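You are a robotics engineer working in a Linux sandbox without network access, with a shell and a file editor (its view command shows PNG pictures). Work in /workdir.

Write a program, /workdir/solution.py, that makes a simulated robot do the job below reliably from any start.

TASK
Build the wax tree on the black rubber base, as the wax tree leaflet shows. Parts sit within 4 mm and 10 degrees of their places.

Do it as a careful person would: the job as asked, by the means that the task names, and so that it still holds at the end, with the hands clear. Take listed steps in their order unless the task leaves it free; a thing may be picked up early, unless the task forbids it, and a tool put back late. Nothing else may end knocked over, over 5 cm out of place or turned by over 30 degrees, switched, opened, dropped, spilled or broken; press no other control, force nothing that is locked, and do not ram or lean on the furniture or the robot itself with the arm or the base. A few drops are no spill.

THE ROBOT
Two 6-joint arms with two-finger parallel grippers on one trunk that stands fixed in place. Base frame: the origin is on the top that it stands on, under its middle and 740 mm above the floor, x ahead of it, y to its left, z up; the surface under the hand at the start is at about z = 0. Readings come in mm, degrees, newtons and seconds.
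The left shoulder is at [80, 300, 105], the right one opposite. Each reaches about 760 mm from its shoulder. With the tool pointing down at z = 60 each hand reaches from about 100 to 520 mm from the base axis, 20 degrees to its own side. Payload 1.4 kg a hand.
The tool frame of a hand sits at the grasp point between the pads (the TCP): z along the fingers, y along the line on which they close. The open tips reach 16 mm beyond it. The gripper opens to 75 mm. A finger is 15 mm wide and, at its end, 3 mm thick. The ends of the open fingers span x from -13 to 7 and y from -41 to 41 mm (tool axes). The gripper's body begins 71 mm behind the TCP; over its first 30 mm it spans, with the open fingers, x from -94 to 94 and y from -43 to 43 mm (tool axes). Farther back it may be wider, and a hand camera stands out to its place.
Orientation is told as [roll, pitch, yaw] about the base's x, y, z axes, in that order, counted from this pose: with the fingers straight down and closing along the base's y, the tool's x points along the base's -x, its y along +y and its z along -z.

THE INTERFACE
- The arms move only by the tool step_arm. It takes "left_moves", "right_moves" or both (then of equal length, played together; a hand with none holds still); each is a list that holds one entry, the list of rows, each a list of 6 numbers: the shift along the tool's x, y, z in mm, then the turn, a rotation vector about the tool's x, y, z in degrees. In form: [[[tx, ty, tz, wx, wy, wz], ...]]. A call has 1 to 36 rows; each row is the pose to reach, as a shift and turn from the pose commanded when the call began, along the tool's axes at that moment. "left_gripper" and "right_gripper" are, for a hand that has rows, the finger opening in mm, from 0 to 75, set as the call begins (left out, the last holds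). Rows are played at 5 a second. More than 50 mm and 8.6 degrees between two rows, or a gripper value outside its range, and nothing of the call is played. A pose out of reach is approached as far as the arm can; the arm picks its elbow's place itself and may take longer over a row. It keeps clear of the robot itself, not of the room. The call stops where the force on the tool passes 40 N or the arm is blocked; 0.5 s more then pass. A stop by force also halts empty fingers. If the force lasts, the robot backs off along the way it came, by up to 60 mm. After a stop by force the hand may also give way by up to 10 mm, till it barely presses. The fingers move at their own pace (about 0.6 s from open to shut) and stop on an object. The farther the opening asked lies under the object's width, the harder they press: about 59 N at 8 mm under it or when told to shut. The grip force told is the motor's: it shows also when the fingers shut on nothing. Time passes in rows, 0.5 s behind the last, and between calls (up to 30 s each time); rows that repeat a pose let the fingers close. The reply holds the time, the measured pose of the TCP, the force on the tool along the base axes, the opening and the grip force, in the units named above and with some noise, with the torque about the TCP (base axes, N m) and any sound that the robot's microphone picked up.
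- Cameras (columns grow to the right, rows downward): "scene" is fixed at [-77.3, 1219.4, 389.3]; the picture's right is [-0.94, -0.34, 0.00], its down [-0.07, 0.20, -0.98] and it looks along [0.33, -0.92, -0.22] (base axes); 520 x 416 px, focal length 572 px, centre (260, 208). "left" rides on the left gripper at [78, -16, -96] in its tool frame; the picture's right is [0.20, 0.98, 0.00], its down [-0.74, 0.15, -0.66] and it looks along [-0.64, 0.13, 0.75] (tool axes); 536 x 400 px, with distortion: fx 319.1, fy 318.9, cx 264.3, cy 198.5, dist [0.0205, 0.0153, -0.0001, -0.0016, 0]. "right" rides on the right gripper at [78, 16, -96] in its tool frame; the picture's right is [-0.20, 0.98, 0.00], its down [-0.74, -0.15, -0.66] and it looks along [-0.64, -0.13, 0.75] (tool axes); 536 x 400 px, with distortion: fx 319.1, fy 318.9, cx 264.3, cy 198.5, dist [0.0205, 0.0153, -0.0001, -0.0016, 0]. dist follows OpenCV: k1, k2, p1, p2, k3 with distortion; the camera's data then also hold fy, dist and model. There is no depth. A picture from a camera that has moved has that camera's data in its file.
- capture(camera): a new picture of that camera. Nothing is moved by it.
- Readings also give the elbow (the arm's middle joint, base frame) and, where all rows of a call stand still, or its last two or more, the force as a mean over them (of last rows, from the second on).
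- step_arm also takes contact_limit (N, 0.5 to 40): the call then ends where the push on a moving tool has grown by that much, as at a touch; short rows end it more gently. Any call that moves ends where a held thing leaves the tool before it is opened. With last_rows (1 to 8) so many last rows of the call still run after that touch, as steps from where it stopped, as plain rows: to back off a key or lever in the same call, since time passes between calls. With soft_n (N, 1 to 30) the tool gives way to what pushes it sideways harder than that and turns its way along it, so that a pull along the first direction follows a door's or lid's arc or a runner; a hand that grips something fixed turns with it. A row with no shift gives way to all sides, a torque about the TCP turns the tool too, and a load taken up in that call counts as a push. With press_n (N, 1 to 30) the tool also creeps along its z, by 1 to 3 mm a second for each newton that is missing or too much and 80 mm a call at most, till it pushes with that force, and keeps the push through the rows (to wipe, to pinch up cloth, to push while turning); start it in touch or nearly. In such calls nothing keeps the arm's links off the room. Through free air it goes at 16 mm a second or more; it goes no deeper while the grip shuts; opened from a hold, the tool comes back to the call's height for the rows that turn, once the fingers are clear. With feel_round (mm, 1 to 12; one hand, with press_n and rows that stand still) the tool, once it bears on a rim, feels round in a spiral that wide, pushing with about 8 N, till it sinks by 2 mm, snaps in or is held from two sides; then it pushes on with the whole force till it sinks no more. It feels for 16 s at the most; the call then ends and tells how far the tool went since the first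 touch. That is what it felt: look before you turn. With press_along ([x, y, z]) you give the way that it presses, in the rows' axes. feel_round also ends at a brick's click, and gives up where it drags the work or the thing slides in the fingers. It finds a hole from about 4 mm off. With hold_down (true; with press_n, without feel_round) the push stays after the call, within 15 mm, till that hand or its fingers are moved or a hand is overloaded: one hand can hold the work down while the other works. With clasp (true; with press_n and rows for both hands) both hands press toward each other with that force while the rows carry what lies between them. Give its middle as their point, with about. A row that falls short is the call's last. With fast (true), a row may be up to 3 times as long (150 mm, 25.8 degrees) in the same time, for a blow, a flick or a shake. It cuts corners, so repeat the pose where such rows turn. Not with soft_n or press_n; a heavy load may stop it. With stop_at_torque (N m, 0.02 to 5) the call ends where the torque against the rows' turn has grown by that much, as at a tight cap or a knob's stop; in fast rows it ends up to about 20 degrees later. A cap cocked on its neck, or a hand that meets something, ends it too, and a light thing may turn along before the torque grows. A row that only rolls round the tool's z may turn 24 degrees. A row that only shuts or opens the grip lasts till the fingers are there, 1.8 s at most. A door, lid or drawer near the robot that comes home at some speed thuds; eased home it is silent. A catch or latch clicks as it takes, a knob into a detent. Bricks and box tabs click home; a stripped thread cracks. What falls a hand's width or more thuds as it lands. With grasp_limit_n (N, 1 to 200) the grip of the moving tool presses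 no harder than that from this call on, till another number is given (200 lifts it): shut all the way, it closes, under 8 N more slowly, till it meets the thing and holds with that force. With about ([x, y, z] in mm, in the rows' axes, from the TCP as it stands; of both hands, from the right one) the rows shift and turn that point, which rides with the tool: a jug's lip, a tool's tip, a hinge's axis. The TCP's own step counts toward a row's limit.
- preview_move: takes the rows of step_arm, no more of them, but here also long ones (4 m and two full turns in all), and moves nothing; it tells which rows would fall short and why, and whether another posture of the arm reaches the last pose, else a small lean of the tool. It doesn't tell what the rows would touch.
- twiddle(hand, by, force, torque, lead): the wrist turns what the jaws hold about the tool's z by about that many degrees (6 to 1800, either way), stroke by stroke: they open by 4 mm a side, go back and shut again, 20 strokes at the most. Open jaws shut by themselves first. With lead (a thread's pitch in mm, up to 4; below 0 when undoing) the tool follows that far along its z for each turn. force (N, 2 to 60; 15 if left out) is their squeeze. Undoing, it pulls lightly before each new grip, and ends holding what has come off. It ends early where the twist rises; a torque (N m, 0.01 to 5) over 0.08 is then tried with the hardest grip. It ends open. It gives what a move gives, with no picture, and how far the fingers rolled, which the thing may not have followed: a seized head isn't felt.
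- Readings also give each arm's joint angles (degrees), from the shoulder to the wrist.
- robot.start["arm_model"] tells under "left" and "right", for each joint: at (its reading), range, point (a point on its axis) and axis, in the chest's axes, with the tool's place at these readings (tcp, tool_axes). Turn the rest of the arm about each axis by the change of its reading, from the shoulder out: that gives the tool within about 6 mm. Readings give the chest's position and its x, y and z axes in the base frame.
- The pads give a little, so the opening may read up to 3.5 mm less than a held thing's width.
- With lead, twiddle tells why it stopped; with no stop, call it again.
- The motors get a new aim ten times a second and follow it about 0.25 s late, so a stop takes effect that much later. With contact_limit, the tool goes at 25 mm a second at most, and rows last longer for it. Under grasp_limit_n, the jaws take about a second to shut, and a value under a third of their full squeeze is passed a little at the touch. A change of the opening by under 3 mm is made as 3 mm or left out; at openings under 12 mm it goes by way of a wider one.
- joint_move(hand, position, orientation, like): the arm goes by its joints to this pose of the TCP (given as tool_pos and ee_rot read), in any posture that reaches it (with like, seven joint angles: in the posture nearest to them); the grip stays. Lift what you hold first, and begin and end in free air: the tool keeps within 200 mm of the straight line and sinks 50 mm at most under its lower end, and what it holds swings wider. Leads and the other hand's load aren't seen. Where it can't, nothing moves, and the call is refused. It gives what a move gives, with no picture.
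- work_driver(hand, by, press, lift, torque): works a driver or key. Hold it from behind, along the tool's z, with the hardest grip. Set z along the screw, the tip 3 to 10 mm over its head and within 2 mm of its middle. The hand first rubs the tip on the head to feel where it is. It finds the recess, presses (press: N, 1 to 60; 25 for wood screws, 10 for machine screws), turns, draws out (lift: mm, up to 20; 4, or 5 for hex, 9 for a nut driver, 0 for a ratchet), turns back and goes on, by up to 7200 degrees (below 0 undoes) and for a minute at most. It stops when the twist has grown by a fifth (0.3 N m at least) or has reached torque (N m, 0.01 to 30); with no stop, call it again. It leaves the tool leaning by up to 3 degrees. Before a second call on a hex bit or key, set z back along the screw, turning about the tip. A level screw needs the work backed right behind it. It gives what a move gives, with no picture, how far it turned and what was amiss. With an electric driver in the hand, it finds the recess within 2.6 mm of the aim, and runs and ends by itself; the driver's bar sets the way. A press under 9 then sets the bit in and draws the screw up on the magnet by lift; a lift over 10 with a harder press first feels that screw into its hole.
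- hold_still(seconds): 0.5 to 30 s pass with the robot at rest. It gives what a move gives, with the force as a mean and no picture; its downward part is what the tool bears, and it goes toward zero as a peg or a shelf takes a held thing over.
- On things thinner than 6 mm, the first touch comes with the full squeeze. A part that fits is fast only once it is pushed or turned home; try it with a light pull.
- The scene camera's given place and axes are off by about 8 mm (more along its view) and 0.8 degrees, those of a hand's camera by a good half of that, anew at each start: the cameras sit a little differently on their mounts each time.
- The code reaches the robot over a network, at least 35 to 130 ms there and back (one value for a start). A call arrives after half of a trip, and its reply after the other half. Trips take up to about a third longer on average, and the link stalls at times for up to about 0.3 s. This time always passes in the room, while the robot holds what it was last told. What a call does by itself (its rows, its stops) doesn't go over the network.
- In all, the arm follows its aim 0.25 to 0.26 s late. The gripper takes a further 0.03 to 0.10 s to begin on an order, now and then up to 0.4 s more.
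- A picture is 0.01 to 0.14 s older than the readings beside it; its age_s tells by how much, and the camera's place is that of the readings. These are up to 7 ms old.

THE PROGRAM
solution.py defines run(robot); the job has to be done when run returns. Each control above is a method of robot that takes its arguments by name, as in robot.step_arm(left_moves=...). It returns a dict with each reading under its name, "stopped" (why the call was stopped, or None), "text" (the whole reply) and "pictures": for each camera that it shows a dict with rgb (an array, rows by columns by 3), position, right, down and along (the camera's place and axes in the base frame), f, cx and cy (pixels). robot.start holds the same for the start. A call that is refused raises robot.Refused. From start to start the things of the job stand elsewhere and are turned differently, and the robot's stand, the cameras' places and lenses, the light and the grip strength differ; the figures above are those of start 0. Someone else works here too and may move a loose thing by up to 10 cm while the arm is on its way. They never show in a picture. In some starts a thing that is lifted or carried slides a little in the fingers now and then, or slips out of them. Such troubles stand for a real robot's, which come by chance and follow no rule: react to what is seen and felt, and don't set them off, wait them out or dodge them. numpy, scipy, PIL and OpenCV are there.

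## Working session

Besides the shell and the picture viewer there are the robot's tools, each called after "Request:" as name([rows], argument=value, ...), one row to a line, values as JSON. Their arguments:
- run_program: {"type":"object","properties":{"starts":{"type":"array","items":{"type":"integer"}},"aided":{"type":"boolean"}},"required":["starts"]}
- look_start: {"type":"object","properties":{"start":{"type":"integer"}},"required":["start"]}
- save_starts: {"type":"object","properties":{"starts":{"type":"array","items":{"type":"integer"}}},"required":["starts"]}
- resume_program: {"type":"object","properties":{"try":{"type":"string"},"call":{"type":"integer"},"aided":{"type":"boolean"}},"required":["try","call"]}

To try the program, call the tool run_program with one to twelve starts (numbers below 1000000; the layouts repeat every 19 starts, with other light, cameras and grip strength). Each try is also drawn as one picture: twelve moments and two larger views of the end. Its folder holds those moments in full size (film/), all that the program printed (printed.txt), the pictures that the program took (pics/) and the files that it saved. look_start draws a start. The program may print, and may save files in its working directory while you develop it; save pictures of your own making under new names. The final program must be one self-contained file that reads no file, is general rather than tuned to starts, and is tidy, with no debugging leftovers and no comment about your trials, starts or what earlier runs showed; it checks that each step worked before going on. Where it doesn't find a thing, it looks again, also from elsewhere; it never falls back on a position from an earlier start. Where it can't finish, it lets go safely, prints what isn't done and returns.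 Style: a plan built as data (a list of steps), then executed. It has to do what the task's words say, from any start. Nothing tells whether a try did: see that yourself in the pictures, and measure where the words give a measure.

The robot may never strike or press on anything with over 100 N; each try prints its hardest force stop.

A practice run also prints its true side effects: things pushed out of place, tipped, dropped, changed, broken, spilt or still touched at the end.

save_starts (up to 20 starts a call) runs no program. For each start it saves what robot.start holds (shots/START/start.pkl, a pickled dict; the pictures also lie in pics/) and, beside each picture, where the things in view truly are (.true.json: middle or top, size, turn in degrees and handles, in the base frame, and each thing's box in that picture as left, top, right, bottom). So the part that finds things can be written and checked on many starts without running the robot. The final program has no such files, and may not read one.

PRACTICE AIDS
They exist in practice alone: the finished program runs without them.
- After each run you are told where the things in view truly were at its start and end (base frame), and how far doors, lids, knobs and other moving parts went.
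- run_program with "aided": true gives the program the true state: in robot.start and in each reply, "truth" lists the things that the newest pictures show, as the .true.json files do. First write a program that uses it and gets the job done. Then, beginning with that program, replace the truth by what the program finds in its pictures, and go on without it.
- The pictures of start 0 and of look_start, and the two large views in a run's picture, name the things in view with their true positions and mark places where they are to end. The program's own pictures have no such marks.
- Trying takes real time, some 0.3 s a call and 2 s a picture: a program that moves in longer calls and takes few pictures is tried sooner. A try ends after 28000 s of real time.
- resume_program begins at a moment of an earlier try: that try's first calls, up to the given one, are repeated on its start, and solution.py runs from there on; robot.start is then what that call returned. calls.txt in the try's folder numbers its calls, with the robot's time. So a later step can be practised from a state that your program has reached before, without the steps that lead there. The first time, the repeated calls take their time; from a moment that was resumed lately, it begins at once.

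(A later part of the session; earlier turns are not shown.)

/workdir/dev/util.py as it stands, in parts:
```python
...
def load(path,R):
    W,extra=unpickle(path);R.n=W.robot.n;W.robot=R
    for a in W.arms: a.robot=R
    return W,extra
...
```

View /workdir/v/a.png

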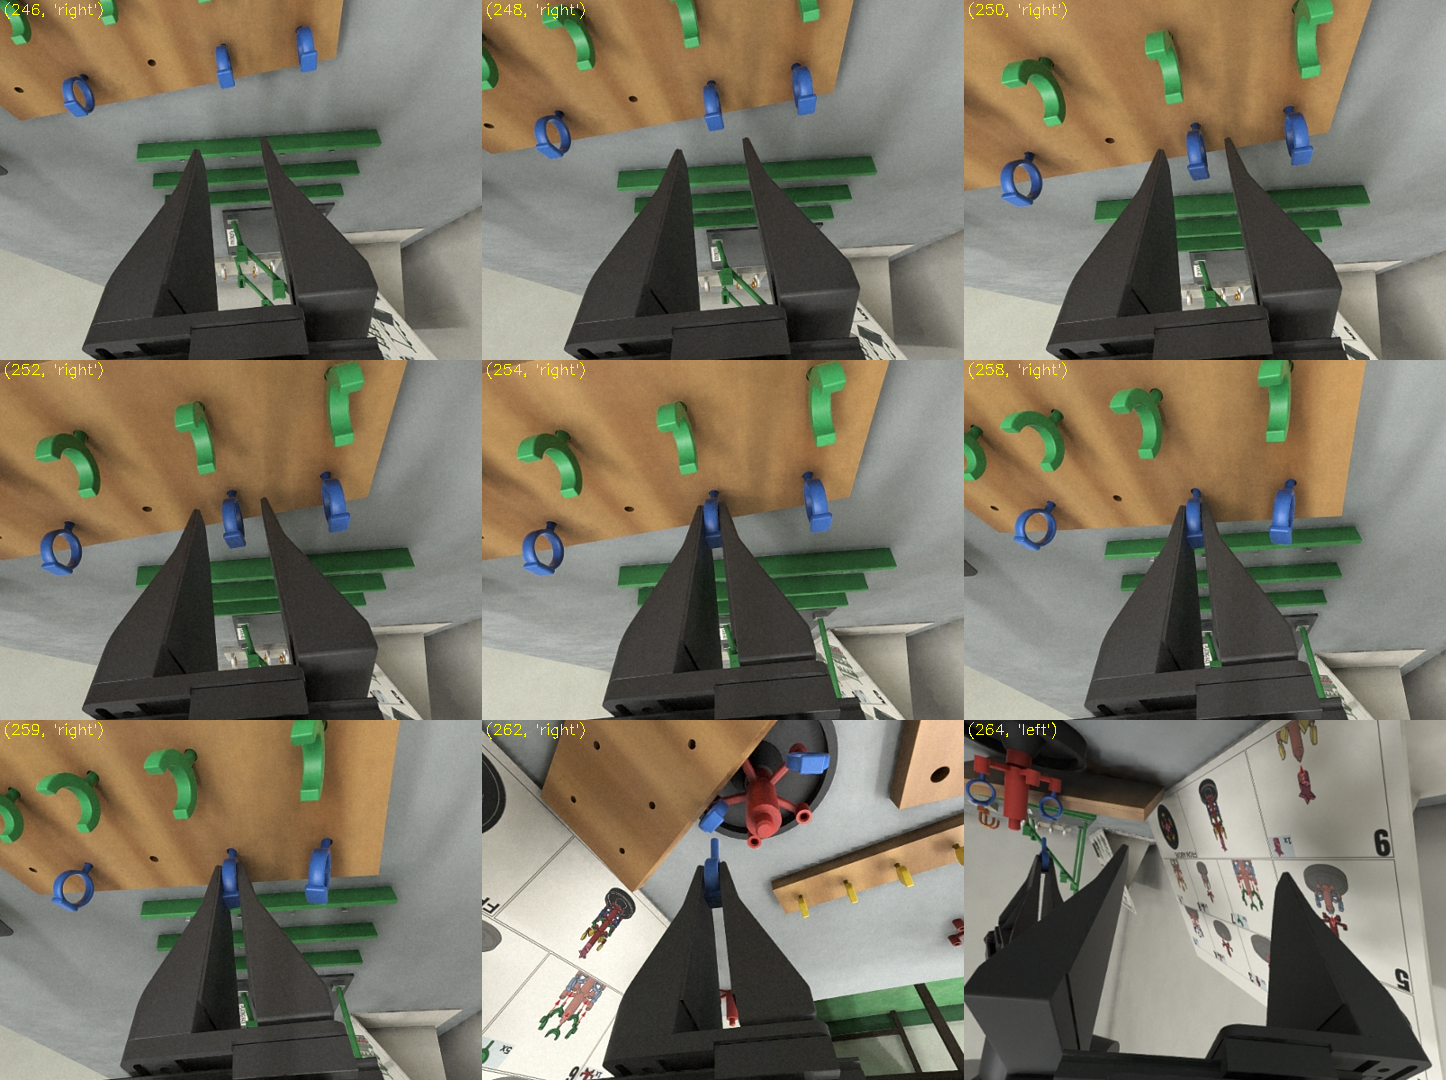

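```bash
cd /workdir && cat src/i_skills.py | head -330
```

```text
# ---------------------------------------------------------------- picking and putting

Transfer = namedtuple('Transfer', 'cost arm thing grasp width seat', defaults=[None] * 5)
NO_TRANSFER = Transfer(np.inf)
Offset = namedtuple('Offset', 'beside height tilt twist')


def cheapest(transfers):
    return min(transfers, key=lambda transfer: transfer.cost, default=NO_TRANSFER)


def erect(kind, place):
    """The place from which a part is drawn up: a slanted stem would jam in its hole."""
    if not kind.foot or fallen(place):
        return place
    pivot = kind.depth / 2 * Z
    return shift(carry(place, pivot)) @ turn(heading(place[:3, 0]) * Z) @ shift(-pivot)


def gripping(place, grasps):
    """The tool's poses for grasps on a part at a place. However a fallen part has rolled, the fingers close on the level."""
    poses = place @ grasps
    back = -heel(poses)[..., None] * unit(np.cross(Y, poses[..., 2, :3])) * fallen(place)
    return poses @ shift(PINCH) @ turn(back) @ shift(-PINCH)


class Seat(namedtuple('Seat', 'parent pose play datum tenant', defaults=[180, None, None])):
    """Where a part belongs: a pose on another thing or on the table, and the twist that it may have there.
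    With a datum, the pose counts as if the parent were in line with that thing. A tenant has to be moved out first."""

    @property
    def fineness(self):
        """The twist to aim for."""
        return 0.2 + self.play / 5

    def place(self):
        below = self.parent.place() if self.parent else np.eye(4)
        twist = Seat(None, below).offset(self.datum).twist if self.datum else 0
        return below @ turn(twist * Z) @ self.pose

    def turns(self, thing):
        """The seats in which a thing looks as it does in this one; if it sits there already, the nearest alone."""
        seats = [self._replace(pose=self.pose @ turn(yaw * Z)) for yaw in range(0, 360, thing.kind.period or 20)]
        if self.parent and thing.parent is self.parent:
            return [min(seats, key=lambda seat: norm(seat.pose - thing.pose))]
        return seats

    def offset(self, thing):
        pose = inv(self.place()) @ thing.place()
        return Offset(norm(pose[:2, 3]), pose[2, 3], lean(pose), wrap(heading(pose[:3, 0]), thing.kind.period or 1))

    def midway(self, thing):
        """The place of a thing in this seat if it were turned halfway into line, about the point where it is gripped."""
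        pivot, error = shift(thing.kind.grips[0].height * Z), six_of(inv(thing.place()) @ self.turns(thing)[0].place())
        return thing.place() @ pivot @ turn(error[3:] / 2) @ inv(pivot)

    def distance(self, thing):
        return norm(np.multiply(self.offset(thing), [1, 1, 0.1, 0.1]))

    def has_home(self, thing):
        """Whether a thing is all the way in, however it is twisted."""
        beside, height, tilt, _ = self.offset(thing)
        return max(beside, abs(height)) < 2.5 and tilt < 18

    def skews(self, thing):
        return abs(self.offset(thing).twist) > self.play

    def holds(self, thing):
        """Whether a thing sits within the 4 mm and 10 degrees that are asked for."""
        beside, height, tilt, twist = self.offset(thing)
        return np.hypot(beside, height) < 4 and max(tilt, abs(twist)) < 10


class Fitter(Pilot):
    """Takes parts and sets them into their seats."""

    AWKWARD = 90  # a transfer that costs more may be better made by way of the table
    WIDE, NARROW = 24, 12  # how much wider than a part the fingers open
    PLOUGH, TIPS = 8, 15.3  # their opening when they push a part, and how far they reach beyond the tool's centre
    SQUEEZE, TOUCH = 30, 4  # N
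    TOPPLE = 35  # a pattern that heels by this angle falls on its face
    GROPING = {'contact_limit': 25}  # for moves down among the boards
    CREEP = [0.2, 0.05, 0.2, 0.4, 1, 0.4]  # how a part may shift between the pads as it is pulled or pushed

    def hold_costs(self, arm, poses, opening, balls):
        """How awkward it is to work in each pose; infinite where it can't be done.
        Till a part is held, the joints keep some leeway in reserve, as no grasp turns out quite as planned."""
        joints = arm.solve(poses)
        costs, left = np.full(poses.shape[:-2], np.inf), leeway(joints)
        can = left > (0.7 if arm.held else 4)
        if can.any():
            clear, corners = self.clearance(arm, joints[can], opening, balls, False), self.corners(arm, joints[can], opening, False)
            berths = np.minimum(5 - hand_wire(opening)[:, 2] / 3, 12)  # the tips are guided more finely than the rest
            scrape = (self.ground.height(corners, berths) - corners[..., 2]).max(1)
            body, elbow, left = carry(poses[can], HAND.points)[..., 2], joints[can][:, 2], left[can]
            wants = [7 - left, 9 - clear, 4.5 - clear, scrape, scrape - 5, 40 - body.min(1), 25 - self.room(corners), 80 - elbow]
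            cost = (30 / left + [1, 1 / 3, 10, 1 / 3, 4, 1 / 60, 1 / 15, 1 / 150] @ np.maximum(wants, 0) ** 2
                    + 3 * (norm(poses[can][:, :3, 3] - arm.stand[:3, 3], axis=1) / 400) ** 4)
            costs[can] = np.where((clear > 1) & (body > 2).all(1), cost, np.inf)
        return costs

    def gape(self, thing, width):
        return width + (self.NARROW if thing.parent or fallen(thing.pose) else self.WIDE)

    @staticmethod
    def grips(kind, place):
        """For each way to grip a part at a place: the width, the tool's poses, and how awkward each of them is.
        With the camera tilted far up, the part hides its own lower end."""
        for grip in kind.grips:
            headings = grip.headings or heading(place[2]) + np.arange(0, 360, 180 if fallen(place) else 10)
            yaws, tilts = grid(headings, range(-120, 121) if fallen(place) else range(-60, 76, 5)).T
            costs = grip.cost + np.minimum(((tilts - 22) / 14) ** 2, 25) + 2 * np.clip(-15 - tilts, 0, 25)
            yield grip.width, place @ grasp_pose(grip.height, yaws, tilts), costs

    @staticmethod
    def grabs(kind, place):
        """Like `grips`, for taking a fallen part from above at any angle, which is good enough to shift it."""
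        points, choices = carry(place, kind.shape.wire(2)), grid((0, 180), (-40, -30, -15, 0, 15, 30, 40))
        for slant, aside in grid(range(-75, 91, 15), (-5, 0, 5)):
            frame = shift(carry(place, kind.grips[0].height * Z)) @ turn((heading(place[:3, 2]) + slant) * Z) @ shift(aside * X)
            along, across, _ = carry(inv(frame), points).T
            low, high = np.percentile(across[np.abs(along) < 6], [0, 100])
            poses = frame @ shift((low + high) / 2 * Y) @ grasp_pose(0, *choices.T)
            yield high - low, poses, abs(slant) / 8 + 2 * abs(aside) + (choices[:, 1] / 20) ** 2

    def transfers(self, thing, place, seats, grips=None):
        """For each seat the easiest way to get a thing into it from a place with one grasp; the tips keep off the ground."""
        best, balls, ground = [NO_TRANSFER] * len(seats), self.obstacles([thing]), carry(place, thing.kind.shape.points)[:, 2].min()
        stages = np.array([[place], [erect(thing.kind, place)]])
        for arm, (width, poses, costs) in itertools.product(self.arms, grips or self.grips(thing.kind, place)):
            gape, roll, poses = self.gape(thing, width), np.abs(heel(poses)), gripping(place, inv(place) @ poses)
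            tips = carry(poses, grid((-7, 7), (-gape / 2, gape / 2), [self.TIPS]))[..., 2].min(1)
            rise = np.maximum(np.clip(poses[:, 2] @ np.r_[PINCH, 1] - 6, ground + 1, ground + 3.5) - tips, 0)
            grasps = inv(place) @ shift(np.outer(rise, Z)) @ poses
            costs = (np.where(roll < 25, costs + rise + (roll / 5) ** 2, np.inf)
                     + self.hold_costs(arm, stages @ grasps, gape, balls).max(0))
            for tried in thing.tries if norm((place - thing.place())[:3, 3]) < 3 else ():
                alike = np.einsum('nij,ij->nj', grasps[:, :3, 1:3], tried[:3, 1:3]) ** 8
                costs += alike[:, 0] * (8 * alike[:, 1] + 30 * fallen(place))
            can = np.isfinite(costs)
            if can.any():
                best = [cheapest([rival, self.delivery(arm, thing, grasps[can], costs[can], width, seat)])
                        for rival, seat in zip(best, seats)]
        return best

    def delivery(self, arm, thing, grasps, costs, width, seat):
        """The best of some grasps for working at a seat. On the table the hand is not guided, so it needs a wider berth."""
        turns, balls = seat.turns(thing), self.obstacles([thing, seat.tenant] + self.borne(thing))
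        balls[:, 3] += 0 if seat.parent else 12
        poses = np.array([turned.place() for turned in turns])[:, None] @ grasps
        costs = costs + self.hold_costs(arm, poses, width + self.NARROW, balls) + 40 * bool(seat.tenant)
        way, grasp = np.unravel_index(costs.argmin(), costs.shape)
        return Transfer(costs.min(), arm, thing, grasps[grasp], width, turns[way])

    def space(self, points, balls):
        """How much free table there is round each point."""
        from_balls = (cdist(points, balls[:, :3]) - balls[:, 3]).min(1)
        return np.min([self.ground.margin(points), self.ground.end - points[:, 1],
                       self.room(points[:, None]) - 40, from_balls], axis=0)

    def rests(self, thing, pose):
        """Seats on free spots of the table that have a thing as in a pose, but at all headings.
        A pattern is best taken up from its face, so one whose faces are upright is heeled over till it topples."""
        balls, shape = self.obstacles([thing] + self.borne(thing)), thing.kind.shape
        if thing.kind.foot and abs(heel(pose)) < self.TOPPLE:
            pose = turn((self.TOPPLE - heel(pose)) * unit(np.cross(pose[:3, 1], Z))) @ pose
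        pose = shift(-np.r_[carry(pose, shape.middle)[:2], carry(pose, shape.points)[:, 2].min()]) @ pose
        points, seats = Ground.POINTS, []
        space = np.minimum(self.space(points, balls), points[:, 1] - self.border()) - shape.radius
        merits = np.minimum(space, 60) - np.abs(points[:, 0] - 320) / 8 - norm(points - thing.middle(), axis=1) / 20
        for _ in range(6):
            if space.max() > 8:
                spot = points[space > 8][merits[space > 8].argmax()]
                seats += [Seat(None, shift(spot) @ turn(yaw * Z) @ pose) for yaw in range(0, 360, 30)]
                space[norm(points - spot, axis=1) < 100] = 0
        return seats

    def relay(self, thing, seats):
        """The transfer to the place on the table from which a thing is best brought to one of its seats."""
        kind, place = thing.kind, thing.place()

        def sequel(pose):
            if kind.foot:
                pose = shift([*pose[:2, 3], 3]) @ turn((heading(pose[:3, 2]) + 90) * Z) @ tipped(*ON_FACE)
            return min(cheapest(self.transfers(thing, pose, seats)).cost, 300) + 100 * bool(kind.foot and not fallen(place))

        firsts = self.transfers(thing, place, self.rests(thing, place), fallen(place) and self.grabs(kind, place))
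        return cheapest(first._replace(cost=first.cost + sequel(first.seat.pose)) for first in firsts if first.cost < np.inf)

    def servo(self, arm, look, goal, point, tolerance, patience=30):
        """Nudges an arm till `look()` shows it in the posture `goal()`. The tolerance widens as the tries go by."""
        least = np.inf
        for tries in range(patience):
            look()
            rates = arm.strictness(point, tolerance)
            error = norm(rates @ (goal() - arm.joints))
            least = min(least, error)
            if least > 3 + 40 / (1 + tries) and tries > 3:
                break
            if error < 1.3 + 1.5 * tries / patience or not arm.mend(goal(), rates):
                return
        raise Astray(f'the {arm.side} hand does not come to rest at its goal')

    def confirm(self, arms, *things):
        """Looks with some arms, makes sure that their pictures do not speak against some things, and gives all that they show."""
        judged, seen = [], []
        for arm in arms:
            verdicts = self.look(arm, steady=seen)
            judged += verdicts
            seen += filter(verdicts.get, verdicts)
        for thing in things:
            if thing not in seen and (thing in judged or thing not in self.things):
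                raise Trouble(f'the {thing.name} is not where it should be')
        return seen

    def eye(self, arms, target, *things):
        """Like `confirm`, but the target, or some of the stack that it belongs to, has to be seen."""
        if not any(seen.stack()[-1] is target.stack()[-1] for seen in self.confirm(arms, target, *things)):
            self.judge(target.stack()[-1], False, arms[0].camera.place()[:3, 3])
            raise Trouble(f'the {target.name} is not in sight')

    def shake(self, thing):
        """Allows for what a touch may have done to a thing and to all below it."""
        for each in thing.stack():
            each.loosen(self.jolt(each) * (0.05 if each.parent else 0.005))

    def approach(self, arm, thing, grasp, width):
        """Brings the open fingers down round a thing. A fallen one may be out of sight behind a board."""
        def goal(height):
            return raised(arm.solve(gripping(thing.place(), grasp)), height)

        thing.tries.append(grasp)
        self.travel(arm, goal(65), self.gape(thing, width))
        self.confirm([arm], thing)
        arm.glide(goal(32), pace=0.6)
        look, options = (self.confirm, self.GROPING) if fallen(thing.place()) else (self.eye, {})
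        look([arm], thing)
        if thing.parent:
            self.straddle(arm, thing, goal)
        else:
            arm.glide(goal(3), pace=0.6, **options)

    def straddle(self, arm, thing, goal):
        """Goes the last bit of the way to a part on the tree. It goes slowly, as the wrist lags in a quick move."""
        level = thing.parent.place()
        for height in 20, 11, 3:
            arm.glide(goal(height), pace=0.1, straight=True)
            self.confirm([arm], thing)
            if lean(inv(level) @ thing.parent.place()) > 4:
                raise Trouble(f'a finger has landed on the {thing.name}')

    def seize(self, arm, thing, grasp, width):
        """Shuts the fingers on the thing between them; on the tree it does so gently. A fallen thing is tried even
        if something keeps the hand from the very spot, and it may swing round between the pads."""
        askew = fallen(thing.place())
        with suppress(Astray if askew else ()):
            self.servo(arm, lambda: self.confirm([arm], thing), lambda: arm.solve(gripping(thing.place(), grasp)), PINCH,
                       [0.4, 0.4, 1.5, 0.8, 0.8, 2] if thing.parent else [0.9, 0.9, 1.5, 2, 2, 3], 6 if askew else 30)
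        arm.grip(0, grasp_limit_n=self.TOUCH if thing.parent else self.SQUEEZE)
        self.shake(thing)
        if not (2 if askew else width - 4) < arm.opening < width + 4:
            arm.grip(self.gape(thing, width))
            if askew:
                self.judge(thing, False, arm.camera.place()[:3, 3])
            raise Trouble(f'the fingers did not close on the {thing.name}')
        thing.attach(arm.tool)
        arm.held, arm.deliveries = thing, 0
        thing.loosen(self.slide(thing, [1.5, 1.5, 1, 10, 5, 10] if askew else [0.4, 1.2, 0.4, 2, 1.5, 3]))
        self.confirm([arm], thing)

    def stem_is_free(self, arm):
        """Whether the lower end of the held pattern shows."""
        picture, colour = self.capture(arm), arm.held.kind.colour
        end = picture.paint([Solid(colour, Shape([stem(5)]), arm.held.seen_from(arm.camera)[0])])
        return cv2.mean(picture.likeness[colour], end)[0] > 0.2

    def pick(self, arm, thing, grasp, width):
        """Takes a thing up. A pattern that brings its board along is put back."""
        home, plugged = Seat(thing.parent, thing.pose), thing.kind.foot and not fallen(thing.pose)
        self.approach(arm, thing, grasp, width)
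        self.seize(arm, thing, grasp, width)
        if home.parent:
            arm.grip(0, grasp_limit_n=self.SQUEEZE)
        if plugged and slanted(thing.place()):
            arm.glide(raised(arm.solve(erect(thing.kind, thing.place()) @ inv(thing.pose)), 1), pace=0.4, straight=True)
        below = arm.joints
        arm.lift(55)
        thing.loosen(self.slide(thing, self.CREEP))
        self.confirm([arm], thing)
        if plugged and arm.opening > 2 and not self.stem_is_free(arm):
            arm.glide(below, pace=0.3, straight=True)
            self.release(arm, home)
            raise Trouble(f'the {thing.name} sticks in its hole')

    def move(self, arm, thing, grasp, width, seat):
        self.pick(arm, thing, grasp, width)
        self.deliver(arm, [seat])

    def strokes(self, thing):
        """The ways to push a thing toward free table with the fingertips, as (cost, arm, first pose, last pose)."""
        balls, points = self.obstacles([thing]), carry(thing.pose, thing.kind.shape.wire(2))
        centre = carry(thing.pose, thing.kind.grips[0].height * Z) * (1 - Z)
        angles = grid(range(-40, 41, 10), (-20, 0, 20), range(0, 360, 20))
        hands = turn(angles * Z) @ turn(angles * (1 - Z)) @ FINGERS_DOWN @ shift(-self.TIPS * Z)
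        tips = carry(hands, grid((-7, 7), (-7, 7), [self.TIPS]))[..., 2].min(1)
        hands = shift(np.outer(max(points[:, 2].min(), 0) + 0.5 - tips, Z)) @ hands
        for frame in shift(centre) @ turn(np.outer(range(0, 360, 15), Z)):
            along, across, _ = carry(inv(frame), points).T
            spots = carry(frame, np.outer([along[np.abs(across) < 8].min() - 10, 20, 40, 60], X))
            space = self.space(spots[1:], balls)
            for arm in self.arms if space[-1] > 8 else ():
                poses = shift(spots)[:, None] @ hands
                costs = self.hold_costs(arm, poses, self.PLOUGH, balls).max(0) + tips ** 2 / 2
                best = costs.argmin()
                yield costs[best] + (np.maximum(8 - space, 0) ** 2).sum() - min(space[-1], 40), arm, poses[0, best], poses[-1, best]

    def sweep(self, thing):
        """Pushes a thing out of a tight spot, where it has to be found anew. Tells whether there was a way."""
        cost, arm, *poses = min(self.strokes(thing), key=lambda stroke: stroke[0], default=(np.inf, None))
        if cost > 2 * self.AWKWARD:
            return False
        self.travel(arm, raised(arm.solve(poses[0]), 50), self.PLOUGH)
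        for pose in poses:
            self.look(arm)
            arm.glide(arm.solve(pose), pace=0.3, straight=True, **self.GROPING)
        arm.lift(55)
        if thing in self.things:
            self.forget(thing)
        return True
```

```bash
cd /workdir && python - <<'E'
import cv2,numpy as np,json
ims=[]
for n in (252,254,258,259,262):
    im=cv2.imread(f'runs/087_start186/pics/{n}_right.png')
    ims.append(cv2.resize(im[110:220,225:290],None,fx=4.5,fy=4.5,interpolation=cv2.INTER_NEAREST))
    print(n,json.load(open(f'runs/087_start186/pics/{n}_right.json')))
cv2.imwrite('v/b.png',np.hstack(ims))
E
grep -n "def stem" -A8 src/b_shapes.py; grep -n "ring" src/b_shapes.py; sed -n 330,520p src/i_skills.py; cat dev/util.py | head -170
```

```text
252 {'position': [315.2, -137.7, 104.7], 'right': [0.9982, -0.0051, 0.0598], 'down': [-0.0549, -0.4799, 0.8756], 'along': [0.0242, -0.8773, -0.4794], 'f': 319.1, 'cx': 264.3, 'cy': 198.5, 'fy': 318.9, 'dist': [0.0205, 0.0153, -0.0001, -0.0016, 0], 'model': 'radial', 'age_s': 0.125}
254 {'position': [315.2, -137.9, 104.7], 'right': [0.9982, -0.0055, 0.0597], 'down': [-0.055, -0.4799, 0.8756], 'along': [0.0239, -0.8773, -0.4793], 'f': 319.1, 'cx': 264.3, 'cy': 198.5, 'fy': 318.9, 'dist': [0.0205, 0.0153, -0.0001, -0.0016, 0], 'model': 'radial', 'age_s': 0.138}
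258 {'position': [317.7, -161.2, 179.5], 'right': [0.999, -0.0106, 0.0451], 'down': [-0.0411, -0.6531, 0.7562], 'along': [0.0215, -0.7572, -0.6528], 'f': 319.1, 'cx': 264.3, 'cy': 198.5, 'fy': 318.9, 'dist': [0.0205, 0.0153, -0.0001, -0.0016, 0], 'model': 'radial', 'age_s': 0.121}
259 {'position': [317.7, -161.2, 179.5], 'right': [0.999, -0.0106, 0.0452], 'down': [-0.0411, -0.6531, 0.7562], 'along': [0.0215, -0.7572, -0.6528], 'f': 319.1, 'cx': 264.3, 'cy': 198.5, 'fy': 318.9, 'dist': [0.0205, 0.0153, -0.0001, -0.0016, 0], 'model': 'radial', 'age_s': 0.107}
262 {'position': [357.1, -152.6, 220.8], 'right': [-0.9298, 0.3675, -0.0191], 'down': [0.2321, 0.6257, 0.7448], 'along': [0.2857, 0.6881, -0.6671], 'f': 319.1, 'cx': 264.3, 'cy': 198.5, 'fy': 318.9, 'dist': [0.0205, 0.0153, -0.0001, -0.0016, 0], 'model': 'radial', 'age_s': 0.122}
111:def stem(top):
112-    return lathe([(1.5, 0), (2.05, 0.7), (2.05, top)], 12)
113-
114-
115-def wheel_pieces():
116-    cup = lathe([(5, 0), (5, 12.4)], 16) + CUP_CIRCLE * Y
117-    spoke = carry(turn(-90 * X), lathe([(2.75, 7), (2.75, 28)], 12)) + 3 * Z
118-    return [lathe([(9.5, 0), (9.5, 46)], 28), peg(57)] + [carry(T, piece) for T in SPOKES for piece in (cup, spoke)]
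119-
121:def ring_pieces():
167:    'ring': pattern('blue', ring_pieces(), [(5.5, 21, 6), (5.5, 32, 6)], 28, 25.8, 22),

    def straighten(self, arm, thing, grasp, width, seat):
        """Turns a part in its seat till it is in line, unless a close look shows that it is."""
        self.approach(arm, thing, inv(thing.place()) @ seat.midway(thing) @ grasp if thing.kind.foot else grasp, width)
        if seat.skews(thing):
            (self.square if thing.kind.foot else self.turn_back)(arm, thing, grasp, width, seat)
        self.leave([arm], thing)

    def square(self, arm, thing, grasp, width, seat):
        """Lets the pads bring a pattern into line without gripping it."""
        self.servo(arm, lambda: self.look(arm), lambda: arm.solve(seat.place() @ grasp), PINCH, [0.6, 0.6, 1.5, 1.5, 1.5, 1.5])
        for opening in width + 4, width, width + 4, self.gape(thing, width):
            arm.grip(opening, grasp_limit_n=self.TOUCH)
        thing.pose = seat.pose
        thing.loosen(2 * self.jolt(thing))

    def turn_back(self, arm, thing, grasp, width, seat):
        self.seize(arm, thing, grasp, width)
        place = shift(Z / 2) @ seat.place()
        with suppress(Trouble):
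            self.servo(arm, lambda: self.look(arm), lambda: arm.solve(place @ inv(thing.pose)), thing.pose[:3, 3],
                       [0.5, 0.5, 1, 0.6, 0.6, seat.fineness])
        self.release(arm, seat)

    def deliver(self, arm, seats):
        """Brings the held thing to the easiest of some seats. If this grasp is no good for that, it goes on the table."""
        thing = arm.held

        def best(choices):
            return cheapest(self.delivery(arm, thing, inv(thing.pose)[None], 0, arm.opening, seat) for seat in choices)

        arm.deliveries += 1 + len(thing.misses)
        transfer = best(seats if arm.deliveries < 4 else [])
        for pose in [np.eye(4)] * (not thing.kind.foot) + [thing.place(), FINGERS_DOWN @ thing.pose]:
            if transfer.cost > self.AWKWARD and arm.deliveries > 1:
                transfer = cheapest([transfer, best(self.rests(thing, pose))])
        if transfer.cost == np.inf:
            raise Trouble(f'the {thing.name} sits badly in the hand')
        if transfer.seat.parent:
            self.put(arm, transfer.seat)
        else:
            self.lay(arm, transfer.seat)

    def release(self, arm, seat):
        """Lets go in two stages, so that the part sinks into its seat between the pads."""
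        thing = arm.held
        for opening in arm.opening + np.array([3.3, self.NARROW]):
            arm.grip(opening)
        arm.held = None
        thing.attach(seat.parent)
        thing.pose = shift((seat.pose - thing.pose)[2, 3] * Z) @ thing.pose
        thing.loosen(variance([0.3, 0.3, 2, 3, 3, 3] if seat.parent else [1.5, 1.5, 1.5, 3, 3, 3]))

    def leave(self, arms, thing):
        """Takes the first arm's open hand off a part on the tree, and sees how the part sits."""
        self.shake(thing.parent)
        self.confirm(arms)
        arms[0].lift(50)
        self.shake(thing)
        for below in thing.stack()[1:-1]:
            below.come_to_rest()
        self.eye(arms, thing.parent, thing)

    def lose(self, arm, seats):
        """Gives up the thing that has left a hand. If it was over a seat, it is looked for there first."""
        thing, arm.held = arm.held, None
        for seat in sorted(seats, key=lambda seat: seat.distance(thing))[:1]:
            if seat.offset(thing).beside < 5:
                thing.attach(seat.parent)
                thing.pose, thing.misses = seat.pose, [Z]
                return
        self.forget(thing)

    def lay(self, arm, seat):
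        """Lays the held thing down on the table, and draws the fingers out lengthwise, in case it leans on one.
        A pattern that has toppled has to be found anew."""
        thing = arm.held
        self.travel(arm, raised(arm.solve(seat.pose @ inv(thing.pose)), 45))
        self.look(arm)
        arm.glide(raised(arm.solve(seat.pose @ inv(thing.pose)), 2), pace=0.4, straight=True)
        thing.tries.clear()
        self.release(arm, seat)
        if thing.kind.foot and abs(heel(seat.pose)) < 2 * self.TOPPLE:
            self.forget(thing)
        arm.glide(raised(arm.solve(arm.tool.place() @ shift(-25 * Z)), 1), pace=0.4, straight=True)
        arm.lift(35)
        self.look(arm)

    def put(self, arm, seat):
        """Lines the held part up over its seat, lowers it well into it, and lets go. The tree is loose and bears no push."""
        thing, depth = arm.held, arm.held.kind.depth

        def tip():
            return thing.pose[:3, 3]

        def entry():
            return arm.solve(seat.place() @ shift((depth - 1) * Z) @ inv(thing.pose))

        def gap():
            """How far over the rim the part is lined up; the longer the arm's lever, the more its nudges stray."""
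            return max(arm.rates(tip())[2, 1] ** 2 / 12, 3)

        def hover(extra=0):
            return entry() + SHOULDER * (1 + gap() + extra) / arm.rates(tip())[2, 1]

        def height():
            return seat.offset(thing).height

        def look():
            self.eye(eyes, seat.parent, thing)

        def feel():
            thing.loosen(self.slide(thing, self.CREEP))
            self.shake(seat.parent)
            look()

        def enter():
            self.servo(arm, look, hover, tip(), [0.25, 0.25, gap() / 2, 1.3, 1.3, seat.fineness])
            above, level = arm.joints, seat.place()
            for _ in range(3):
                arm.sink(tip(), height() - depth + 4.2)
                feel()
                beside = seat.offset(thing).beside
                tipping = lean(inv(level) @ seat.place()) * bool(thing.kind.foot)  # a stem on a cup's rim tips the wheel
                if height() < depth - max(1.5 + 2 * tipping, 2.5) and beside < 2.5:
                    return True
                if beside > (0.9 if height() > depth - 1.2 else 2.5) or tipping > 0.9:
                    break
            arm.nudge((above - arm.joints) * SHOULDER)
            feel()
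            return False

        self.travel(arm, raised(entry(), 45))
        self.confirm([arm], thing, seat.parent)
        eyes = [arm] + self.watch(arm, carry(seat.place(), (depth + 5) * Z), entry())
        look()
        arm.glide(hover(gap()), pace=0.6, straight=True)
        if not any(enter() for _ in range(4)):
            raise Trouble(f'the {thing.name} does not find its seat')
        for force in [] if thing.kind.foot else [0, 2, 6]:
            if height() < 3.5:
                break
            way = arm.rates(tip())[:3, 1]
            if not force and (height() - 2) * norm(way[:2]) < -way[2]:
                arm.sink(tip(), height() - 2)
            else:
                arm.press(raised(arm.joints, 1 - height()), tip(), force)
            feel()
        self.release(arm, seat)
        self.leave(eyes, thing)
import sys,pickle,time,re
sys.path.insert(0,'/workdir/x');sys.path.insert(0,'/workdir/dev')
import wax
from wax import *
from sheet import sheet
np.set_printoptions(precision=2,suppress=True,linewidth=200)
def overlay(W,arm,pic,sc=2,gamma=.8):
    im=cv2.resize((255*(pic.rgb.clip(0,255)/255)**gamma).astype(np.uint8),None,fx=sc,fy=sc,interpolation=cv2.INTER_CUBIC)
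    hands,things=W.solids(arm)
    for t,s in list(things.items())+[(None,h) for h in hands]:
        P,N=pic.contour(s,W.hiding(arm,t) if t else [])
        c=(255,128,0) if t is None else (255,0,255) if t.misses else (0,255,255) if t.proven else (255,255,255)
        for u in((pic.pixels(carry(s.pose,P))+.5)*sc).astype(int): im[u[1],u[0]]=c;im[u[1],u[0]-1]=c
    return im[::-1,::-1].copy()
def desc(t):
    T=t.place();return f"{t.name}({T[0,3]:.1f},{T[1,3]:.1f},{T[2,3]:.1f} y{heading(T[:3,0]):.0f} l{lean(T):.1f} e{len(t.sights)} m{len(t.misses)})"
class Rec:
    """robot proxy that counts calls and logs replies"""
    def __init__(s,robot):
        s._r=robot;s.start=robot.start;s.Refused=robot.Refused;s.n=0;s.last=robot.start;s.log=[];s.t0=time.time();s.truth=None;s.where={}
    def __getattr__(s,name):
        if name.startswith('_'): raise AttributeError(name)
        def f(**k):
            s.n+=1;r=getattr(s._r,name)(**k)
            if name!='capture': s.last=r
            else: s.truth=r.get('truth')
            ex={a:b for a,b in r.items() if not a.startswith(('left','right','chest','truth','pictures','text','time_s')) and b}
            if ex: print('   !!',s.n,name,ex)
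            tx=[l for l in r['text'].splitlines() if not l.startswith(('left_','right_','chest','time_s','truth'))]
            key=re.sub(r'[-0-9.]','',str(tx)[:150])
            if tx and name=='step_arm' and (key not in s.where or 'short' in key): print('   !!',s.n,str(tx)[:400]);s.where[key]=1
            for t in r.get('truth') or []:
                if 'base' in t['name'] or 'board' in t['name']:
                    p=np.array(t['centre']);q=s.where.get(t['name'],p)
                    if norm(p-q)>1.9: print('   !! moved',s.n,t['name'],q,p)
                    s.where[t['name']]=p
            return r
        return f
    def __getstate__(s): return {'n':s.n}
def snap(W,arm,tag):
    cv2.imwrite(f'o_{W.robot.n:04d}_{arm.side[0]}_{tag}.jpg',overlay(W,arm,W.lastpic)[...,::-1],[1,92])
_cap=World.capture
def cap(s,arm):
    World.lastpic=_cap(s,arm);return World.lastpic
World.capture=cap
def save(W,extra=None):
    pickle.dump((W,extra),open(f'ck_{W.robot.n}.pkl','wb'));print('CHECKPOINT',W.robot.n)
class _Any(tuple):
    def __new__(c,*a): return tuple.__new__(c,a)
class _U(pickle.Unpickler):
    def find_class(s,m,n): return _Any if n=='Step' else super().find_class(m,n)
def unpickle(path):
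    W,extra=_U(open(path,'rb')).load();W.plan=wax.PLAN;W.__dict__.setdefault('touch_ups',Counter());W.__dict__.setdefault('dead_ends',Counter());W.__dict__.setdefault('sweeps',Counter());W.ground.__dict__.setdefault('end',370);W.__dict__.setdefault('detours',Counter());W.__dict__.setdefault('reopened',set());[(a.__dict__.setdefault('trail',[]),a.__dict__.setdefault('strays',np.zeros(6))) for a in W.arms];W.arms[0].mate,W.arms[1].mate=W.arms[::-1];return W,extra
def load(path,R):
    W,extra=unpickle(path);R.n=W.robot.n;W.robot=R
    for a in W.arms: a.robot=R
    return W,extra
def tree(W):
    o=[]
    for st in PLAN:
        sit=sorted(W.sitting(st).items(),key=lambda p:heading(p[1].pose[:3,3]))
        if sit: o.append(st.part[:2]+' '+' '.join((lambda f:f"{f.twist:+.0f}/{f.tilt:.0f}"+(f"(b{f.beside:.1f} h{f.height:.1f})" if max(f.beside,abs(f.height))>1.5 else ''))(seat.offset(t))+'?'*len(t.misses) for t,seat in sit))
    print('TREE',' | '.join(o))
def instrument(R,every=True):
    ol=World.look;oln=World.learn;ot=World.track;notes=[]
    def learn(s,rates,fit,floor):
        o=oln(s,rates,fit,floor);notes.append(f'{fit.share:.2f}/{fit.count}/{o[1]:.0f}');return o
    def track(s,p,arm,t,*a,**k):
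        M,H=t.seen_from(arm.camera);sg=np.sqrt(np.linalg.eigvalsh((H@s.belief.spread@H.T)[:2,:2])[-1])
        n=len(notes);r=ot(s,p,arm,t,*a,**k)
        if len(notes)>n and t.kind.foot and sg>5: notes[-1]+=f'~{sg:.0f}'
        if len(notes)>n: notes[-1]=t.name[:2]+('*' if t.parent and not isinstance(t.parent,Thing) else '')+notes[-1]
        elif r is False: notes.append(t.name[:2]+'MISS')
        return r
    def look(s,arm,explore=False,steady=()):
        notes.clear();before=list(s.things);seen=ol(s,arm,explore,steady)
        o=f"{R.n} t{R.last['time_s']} look {arm.side[0]} "+' '.join(notes)
        new=[desc(t) for t in s.things if t not in before];lost=[desc(t) for t in before if t not in s.things]
        if new:o+=f' NEW {new}'
        if lost:o+=f' LOST {lost}'
        print(o)
        f=getattr(World,'focus',None)
        if f and f[0] in s.things:
            t,seat=f;M,H=t.seen_from(seat.parent);print('      in seat',six_of(inv(seat.place())@t.place()),'sd',np.sqrt(np.diag(H@s.belief.spread@H.T))[:3],'on',six_of(seat.parent.place()) if seat.parent else '')
        if every: snap(s,arm,'')
        back=inv(arm.camera.place())
        pickle.dump(dict(n=R.n,truth=R.truth,side=arm.side,cam=arm.camera.place(),tools=[(back@a.tool.place(),a.opening) for a in s.arms],things=[(t.name,back@t.place(),seen.get(t),len(t.misses)) for t in s.things]),open('looks.pkl','ab'))
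        return seen
    World.look=look;World.learn=learn;World.track=track
    on=Arm.nudge;og=Arm.glide;ogr=Arm.grip;op=Arm.play;om=Arm.mend;osk=Arm.sink;opr=Arm.press;oput=Fitter.put
    def nudge(a,c):
        q=a.joints;tag[0]='nudge';on(a,c);print('      nudge',c,'got',a.joints-q)
    def glide(a,g,*b,**k):
        tag[0]='glide'
        try: og(a,g,*b,**k)
        finally: print('      glide',a.side,g.round(),'err',a.joints-g,a.tool.place()[:3,3].round(),'F',a.force)
    def mend(a,g,r):
        print('      error',r@(g-a.joints));return om(a,g,r)
    def grip(a,*b,**k):
        tag[0]='grip';ogr(a,*b,**k);print('      grip',b,a.opening,R.last[a.side+'_gripper_force'])
    def sink(a,p,d):
        q=a.joints;tag[0]='sink';osk(a,p,d);print(f'      SINK {d:.1f}',a.joints-q,'F',a.force)
    def press(a,g,p,f):
        q=a.joints;tag[0]='press';opr(a,g,p,f);print('      PRESS',f,g-q,'got',a.joints-q,'F',R.log[-2]['F'])
    def play(a,rows,*b,**k):
        e=dict(n=R.n,side=a.side,tag=tag[0],q0=a.joints,aim0=a.aim,rows=np.vstack(rows),held=a.held and a.held.name)
        op(a,rows,*b,**k);e.update(q1=a.joints,F=a.force);R.log.append(e);pickle.dump(e,open('moves.pkl','ab'))
    def put(s,arm,seat,*b):
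        World.focus=(arm.held,seat)
        try: return oput(s,arm,seat,*b)
        finally: World.focus=None
    opick=Fitter.approach;oadv=Builder.advance
    def pick(s,arm,t,g,w,*a):
        print('PICK',R.n,arm.side,desc(t),'width',w,'tilt %.0f'%((180-lean(g))*-np.sign(g[2,0])));opick(s,arm,t,g,w,*a)
    def advance(s,step):
        save(s);tree(s)
        return oadv(s,step)
    ost=Fitter.straighten
    def straighten(s,arm,t,g,w,seat):
        print('STRAIGHTEN',R.n,t.name,np.array(seat.offset(t)))
        World.focus=(t,seat)
        try: ost(s,arm,t,g,w,seat)
        finally: World.focus=None;print('STRAIGHTENED',R.n,t.name,np.array(seat.offset(t)))
    Fitter.straighten=straighten
    ors=World.respin
    def respin(s,p,t,*a):
        q=t.pose;r=ors(s,p,t,*a)
        if r: print('RESPIN',R.n,t.name,six_of(inv(q)@t.pose)[3:])
        return r
    World.respin=respin
    opk=Fitter.pick
    def pk(s,arm,t,g,w): opk(s,arm,t,g,w);print('in hand',six_of(t.pose@g))
    Fitter.pick=pk
    och=Builder.choose
    def choose(s,*a):
        t=time.time();r=och(s,*a);print('choose cost %.0f'%r.cost,'relay' if r.seat and not r.seat.parent else '','%.1f s'%(time.time()-t));return r
    Builder.choose=choose
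    osw=Fitter.sweep
    def sweep(s,t):
        t0=time.time();b=min(s.strokes(t),key=lambda k:k[0],default=None)
        print('   !! SWEEP',R.n,desc(t),b and (round(b[0]) if b[0]<1e9 else 'inf',b[1].side,b[2][:3,3].round(),b[3][:3,3].round(),round(180-lean(b[2]))),'%.1f s'%(time.time()-t0))
        return osw(s,t)
    Fitter.sweep=sweep
    Fitter.approach=pick;Builder.advance=advance
    tag=[''];Arm.nudge=nudge;Arm.glide=glide;Arm.grip=grip;Arm.play=play;Arm.mend=mend;Arm.sink=sink;Arm.press=press;Fitter.put=put
def records(path):
    f=open(path,'rb')
    while True:
        try: yield pickle.load(f)
        except EOFError: return
```

View /workdir/v/b.png

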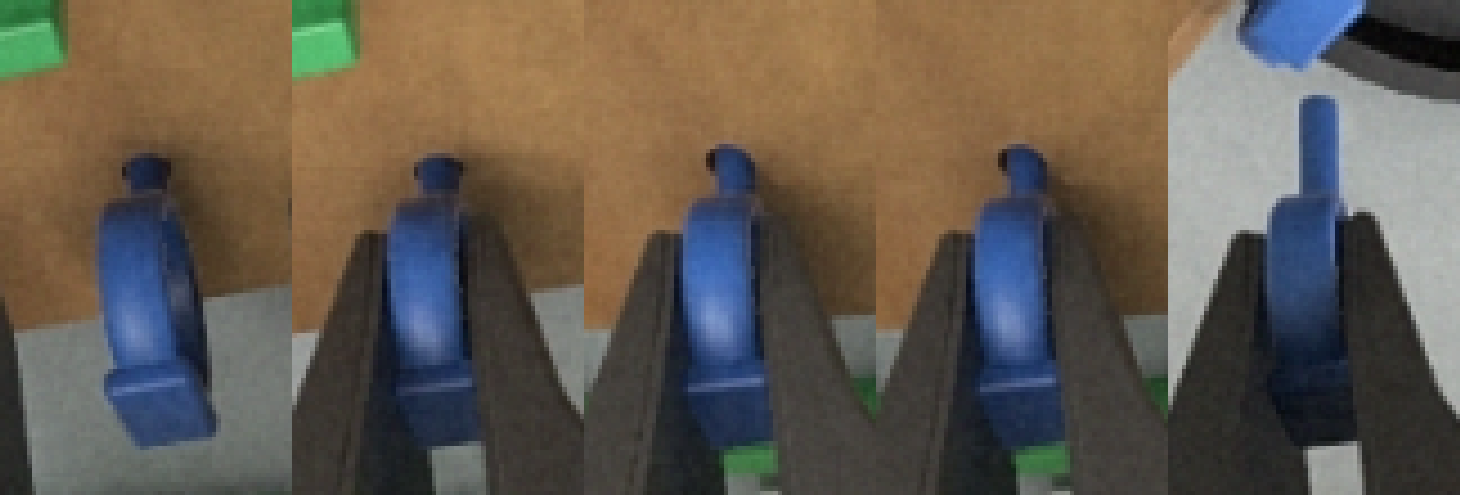

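```bash
cd /workdir && grep -l "sticks in its hole" runs/*/printed.txt; grep -c "" /dev/null; ls runs/*/looks.pkl | wc -l; ls dev/*.py | tr '\n' ' '; grep -l "stem(" dev/*.py; grep -n "def paint" -A16 src/e_picture.py; grep -n "likeness" src/e_picture.py; grep -n "def lift" -B1 -A8 src/f_arm.py; grep -n "def raised" -A14 src/*.py; grep -n "def capture" -A12 src/g_world.py; sed -n 1,75p src/e_picture.py
```

```text
runs/032_start50/printed.txt
runs/076_start160/printed.txt
runs/076_start161/printed.txt
runs/082_start142/printed.txt
runs/082_start179/printed.txt
runs/082_start180/printed.txt
0
226
dev/cmp.py dev/cmp64.py dev/cmp68.py dev/cov.py dev/crop.py dev/data.py dev/devsol.py dev/drops.py dev/e1.py dev/e22.py dev/e22b.py dev/e22c.py dev/e22d.py dev/e23.py dev/e31.py dev/e40.py dev/e41.py dev/e42.py dev/e43.py dev/e44.py dev/e45.py dev/e46.py dev/e47.py dev/e48.py dev/e49.py dev/e50.py dev/e51.py dev/e52.py dev/e53.py dev/e54.py dev/e55.py dev/e56.py dev/e57.py dev/e58.py dev/e59.py dev/e60.py dev/e61.py dev/e62.py dev/e63.py dev/e64.py dev/e65.py dev/e66.py dev/e67.py dev/e68.py dev/e69.py dev/e70.py dev/ed.py dev/edges.py dev/ev.py dev/face156.py dev/fit156.py dev/fresh.py dev/fresh_drop_last.py dev/fresh_edge.py dev/fresh_plain.py dev/head156.py dev/ih.py dev/ins.py dev/judge.py dev/lfind.py dev/lfit.py dev/loop156.py dev/lost.py dev/mv.py dev/nz.py dev/pp.py dev/probe.py dev/rel.py dev/resume.py dev/resume_edge.py dev/resume_force.py dev/resume_plain.py dev/sh.py dev/shr.py dev/st69.py dev/st70.py dev/st71.py dev/st73.py dev/stat_edge.py dev/stray.py dev/sv.py dev/t.py dev/t1.py dev/t10.py dev/t11.py dev/t12.py dev/t13.py dev/t14.py dev/t15.py dev/t16.py dev/t17.py dev/t173.py dev/t173b.py dev/t173c.py dev/t173d.py dev/t173e.py dev/t173f.py dev/t173g.py dev/t173h.py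 dev/t18.py dev/t180.py dev/t19.py dev/t2.py dev/t3.py dev/t4.py dev/t5.py dev/t6.py dev/t65.py dev/t66.py dev/t67.py dev/t68.py dev/t7.py dev/t72.py dev/t8.py dev/t9.py dev/t_stem.py dev/tip.py dev/tr.py dev/tt.py dev/util.py dev/vis.py dev/wax.py dev/t173f.py
dev/t_stem.py
dev/wax.py
37:    def paint(self, solids):
38-        canvas = np.zeros(self.size[::-1], np.uint8)
39-        for _, shape, pose in solids:
40-            points = carry(pose, shape.points)
41-            corners = (8 * self.pixels(points)).astype(np.int32)
42-            for piece in shape.pieces:
43-                if points[piece, 2].min() > 15:
44-                    cv2.fillConvexPoly(canvas, cv2.convexHull(corners[piece]), 1, shift=3)
45-        return canvas
46-
47-
48-def grown(mask, pixels):
49-    return cv2.dilate(mask, cv2.getStructuringElement(cv2.MORPH_ELLIPSE, (2 * pixels + 1,) * 2))
50-
51-
52-def sample(image, pixels):
53-    return cv2.remap(image, pixels.astype(np.float32), None, cv2.INTER_LINEAR, borderMode=cv2.BORDER_REPLICATE)
3:COLOURS = {  # the hues at which a likeness sets in, is full, wanes and ends; the saturations at which it sets in and is full
70:        self.likeness = {'black': -4 * np.log(value + 10)}
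74:            self.likeness[colour] = by_hue * np.clip((chroma / (value + 8) - pale) / (full - pale), 0, 1)
75:            self.masks[colour] = np.float32(self.likeness[colour] > 0.55)
113:            inside = profile(self.likeness[colour], start, steps)
142:            mask = cv2.GaussianBlur(self.likeness[solid.colour], (0, 0), blur)
117-
118:    def lift(self, height):
119-        self.glide(raised(self.joints, height), pace=0.4, straight=True)
120-
121-    def press(self, goal, point, force):
122-        """Goes to a posture nearby and bears down at a point of the tool. Then it lets up and stays where it is."""
123-        lead = -force * self.rates(point)[2] / (1000 * RAD * STIFFNESS)
124-        rows = self.course(goal, 0.15, False)
125-        self.play([rows, rows[-1] + lead / 2] + [rows[-1] + lead] * 2)
126-        self.play([self.joints])
src/c_kinematics.py:94:def raised(joints, height):
src/c_kinematics.py-95-    """The joints that have the pads higher up; the hand tips as far as it must to get there."""
src/c_kinematics.py-96-    pinch = forward(joints)[0] @ shift(PINCH)
src/c_kinematics.py-97-    across = carry(turn(joints[0] * Z), Y) @ pinch[:3, :3]
src/c_kinematics.py-98-    tips = np.arange(-30, 31, 2)
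src/c_kinematics.py-99-    options = inverse(shift(height * Z) @ pinch @ turn(np.outer(tips, across)) @ shift(-PINCH))
src/c_kinematics.py-100-    return options[np.argmax(np.minimum(leeway(options), 3) - np.abs(tips) / 100)]
src/c_kinematics.py-101-
src/c_kinematics.py-102-
src/c_kinematics.py-103-def grasp_pose(height, yaw, tilt):
src/c_kinematics.py-104-    """The tool's pose when it pinches an upright axis at a height; a positive tilt lowers the camera."""
src/c_kinematics.py-105-    return shift(height * Z) @ turn(np.multiply.outer(yaw, Z)) @ turn(np.multiply.outer(tilt, -Y)) @ FINGERS_DOWN @ shift(-PINCH)
100:    def capture(self, arm):
101-        return Picture(self.robot.capture(camera=arm.side)['pictures'][arm.side])
102-
103-    def learn(self, rates, fit, floor):
104-        """The measurement that a fit amounts to, where it is no better than a floor; and how surprising it is."""
105-        strength, axes = np.linalg.eigh(fit.information)
106-        axes, strength = axes[:, strength > 1e-3].T, strength[strength > 1e-3]
107-        sensitivity, surprise = axes @ rates, axes @ fit.pull / strength
108-        noise = np.diag(1 / strength) + axes @ floor @ axes.T
109-        oddness = surprise @ np.linalg.solve(sensitivity @ self.belief.spread @ sensitivity.T + noise, surprise)
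110-        return (sensitivity, surprise, noise), oddness
111-
112-    def find_fingers(self, picture, arm):
# ---------------------------------------------------------------- pictures

COLOURS = {  # the hues at which a likeness sets in, is full, wanes and ends; the saturations at which it sets in and is full
    'red': ((338, 348, 369, 380), (0.15, 0.5)), 'pink': ((285, 315, 345, 356), (0.07, 0.3)),
    'yellow': ((33, 43, 62, 80), (0.15, 0.55)), 'green': ((60, 95, 155, 185), (0.07, 0.33)),
    'blue': ((180, 205, 245, 300), (0.12, 0.4))}

Solid = namedtuple('Solid', 'colour shape pose')
Fit = namedtuple('Fit', 'pose information pull share count merged wooden')
Fit.__doc__ = """Of a count of outline points, a share lies on edges; another share has merged into something else that is green,
and at a third there is wood instead."""


class Lens:
    def __init__(self, data):
        self.focal = np.array([data['f'], data.get('fy', data['f'])])
        self.centre = np.array([data['cx'], data['cy']]) - 0.4
        self.distortion = np.array(data.get('dist', np.zeros(5)), float)
        self.size = np.array(data['rgb'].shape[1::-1])

    def pixels(self, points):
        x, y = np.moveaxis(points[..., :2] / np.maximum(points[..., 2:], 1), -1, 0)
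        k1, k2, p1, p2, k3 = self.distortion
        r = np.minimum(x * x + y * y, 1.5)
        swell = 1 + r * (k1 + r * (k2 + r * k3)) + np.clip(2 * p1 * y + 2 * p2 * x, -0.02, 0.02)
        return np.stack([x * swell + p2 * r, y * swell + p1 * r], -1) * self.focal + self.centre

    def ray(self, pixel):
        ray = Z.copy()
        for _ in range(4):
            ray[:2] += (pixel - self.pixels(ray)) / self.focal
        return ray

    def shows(self, pixels, margin):
        return ((pixels > margin) & (pixels < self.size - 1 - margin)).all(-1)

    def paint(self, solids):
        canvas = np.zeros(self.size[::-1], np.uint8)
        for _, shape, pose in solids:
            points = carry(pose, shape.points)
            corners = (8 * self.pixels(points)).astype(np.int32)
            for piece in shape.pieces:
                if points[piece, 2].min() > 15:
                    cv2.fillConvexPoly(canvas, cv2.convexHull(corners[piece]), 1, shift=3)
        return canvas


def grown(mask, pixels):
    return cv2.dilate(mask, cv2.getStructuringElement(cv2.MORPH_ELLIPSE, (2 * pixels + 1,) * 2))


def sample(image, pixels):
    return cv2.remap(image, pixels.astype(np.float32), None, cv2.INTER_LINEAR, borderMode=cv2.BORDER_REPLICATE)


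class Picture(Lens):
    """A picture in which solids, posed in the camera's frame, are fitted by their outlines."""

    FEWEST = 7  # points of an outline

    def __init__(self, data):
        super().__init__(data)
        tints = unit(data['rgb'][::8, ::8].reshape(-1, 3) + 1.0) * 3 ** 0.5
        greys = tints[np.argsort(np.ptp(tints, axis=1))[:len(tints) * 3 // 4]]
        self.rgb = (data['rgb'] / np.median(greys, axis=0)).astype(np.float32)
        hue, saturation, value = cv2.split(cv2.cvtColor(cv2.GaussianBlur(self.rgb, (0, 0), 0.7), cv2.COLOR_RGB2HSV))
        chroma = saturation * value
        self.grey = chroma < 0.22 * value
        self.wood = np.float32(~self.grey & (np.abs(hue - 27) < 12))
        self.likeness = {'black': -4 * np.log(value + 10)}
        self.masks = {'black': np.float32((value < 0.42 * np.percentile(value[::4, ::4], 70)) & (chroma < 16))}
        for colour, (hues, (pale, full)) in COLOURS.items():
            by_hue = np.interp(range(361), hues, (0, 1, 1, 0), period=360).astype(np.float32)[hue.astype(int)]
            self.likeness[colour] = by_hue * np.clip((chroma / (value + 8) - pale) / (full - pale), 0, 1)
            self.masks[colour] = np.float32(self.likeness[colour] > 0.55)
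```

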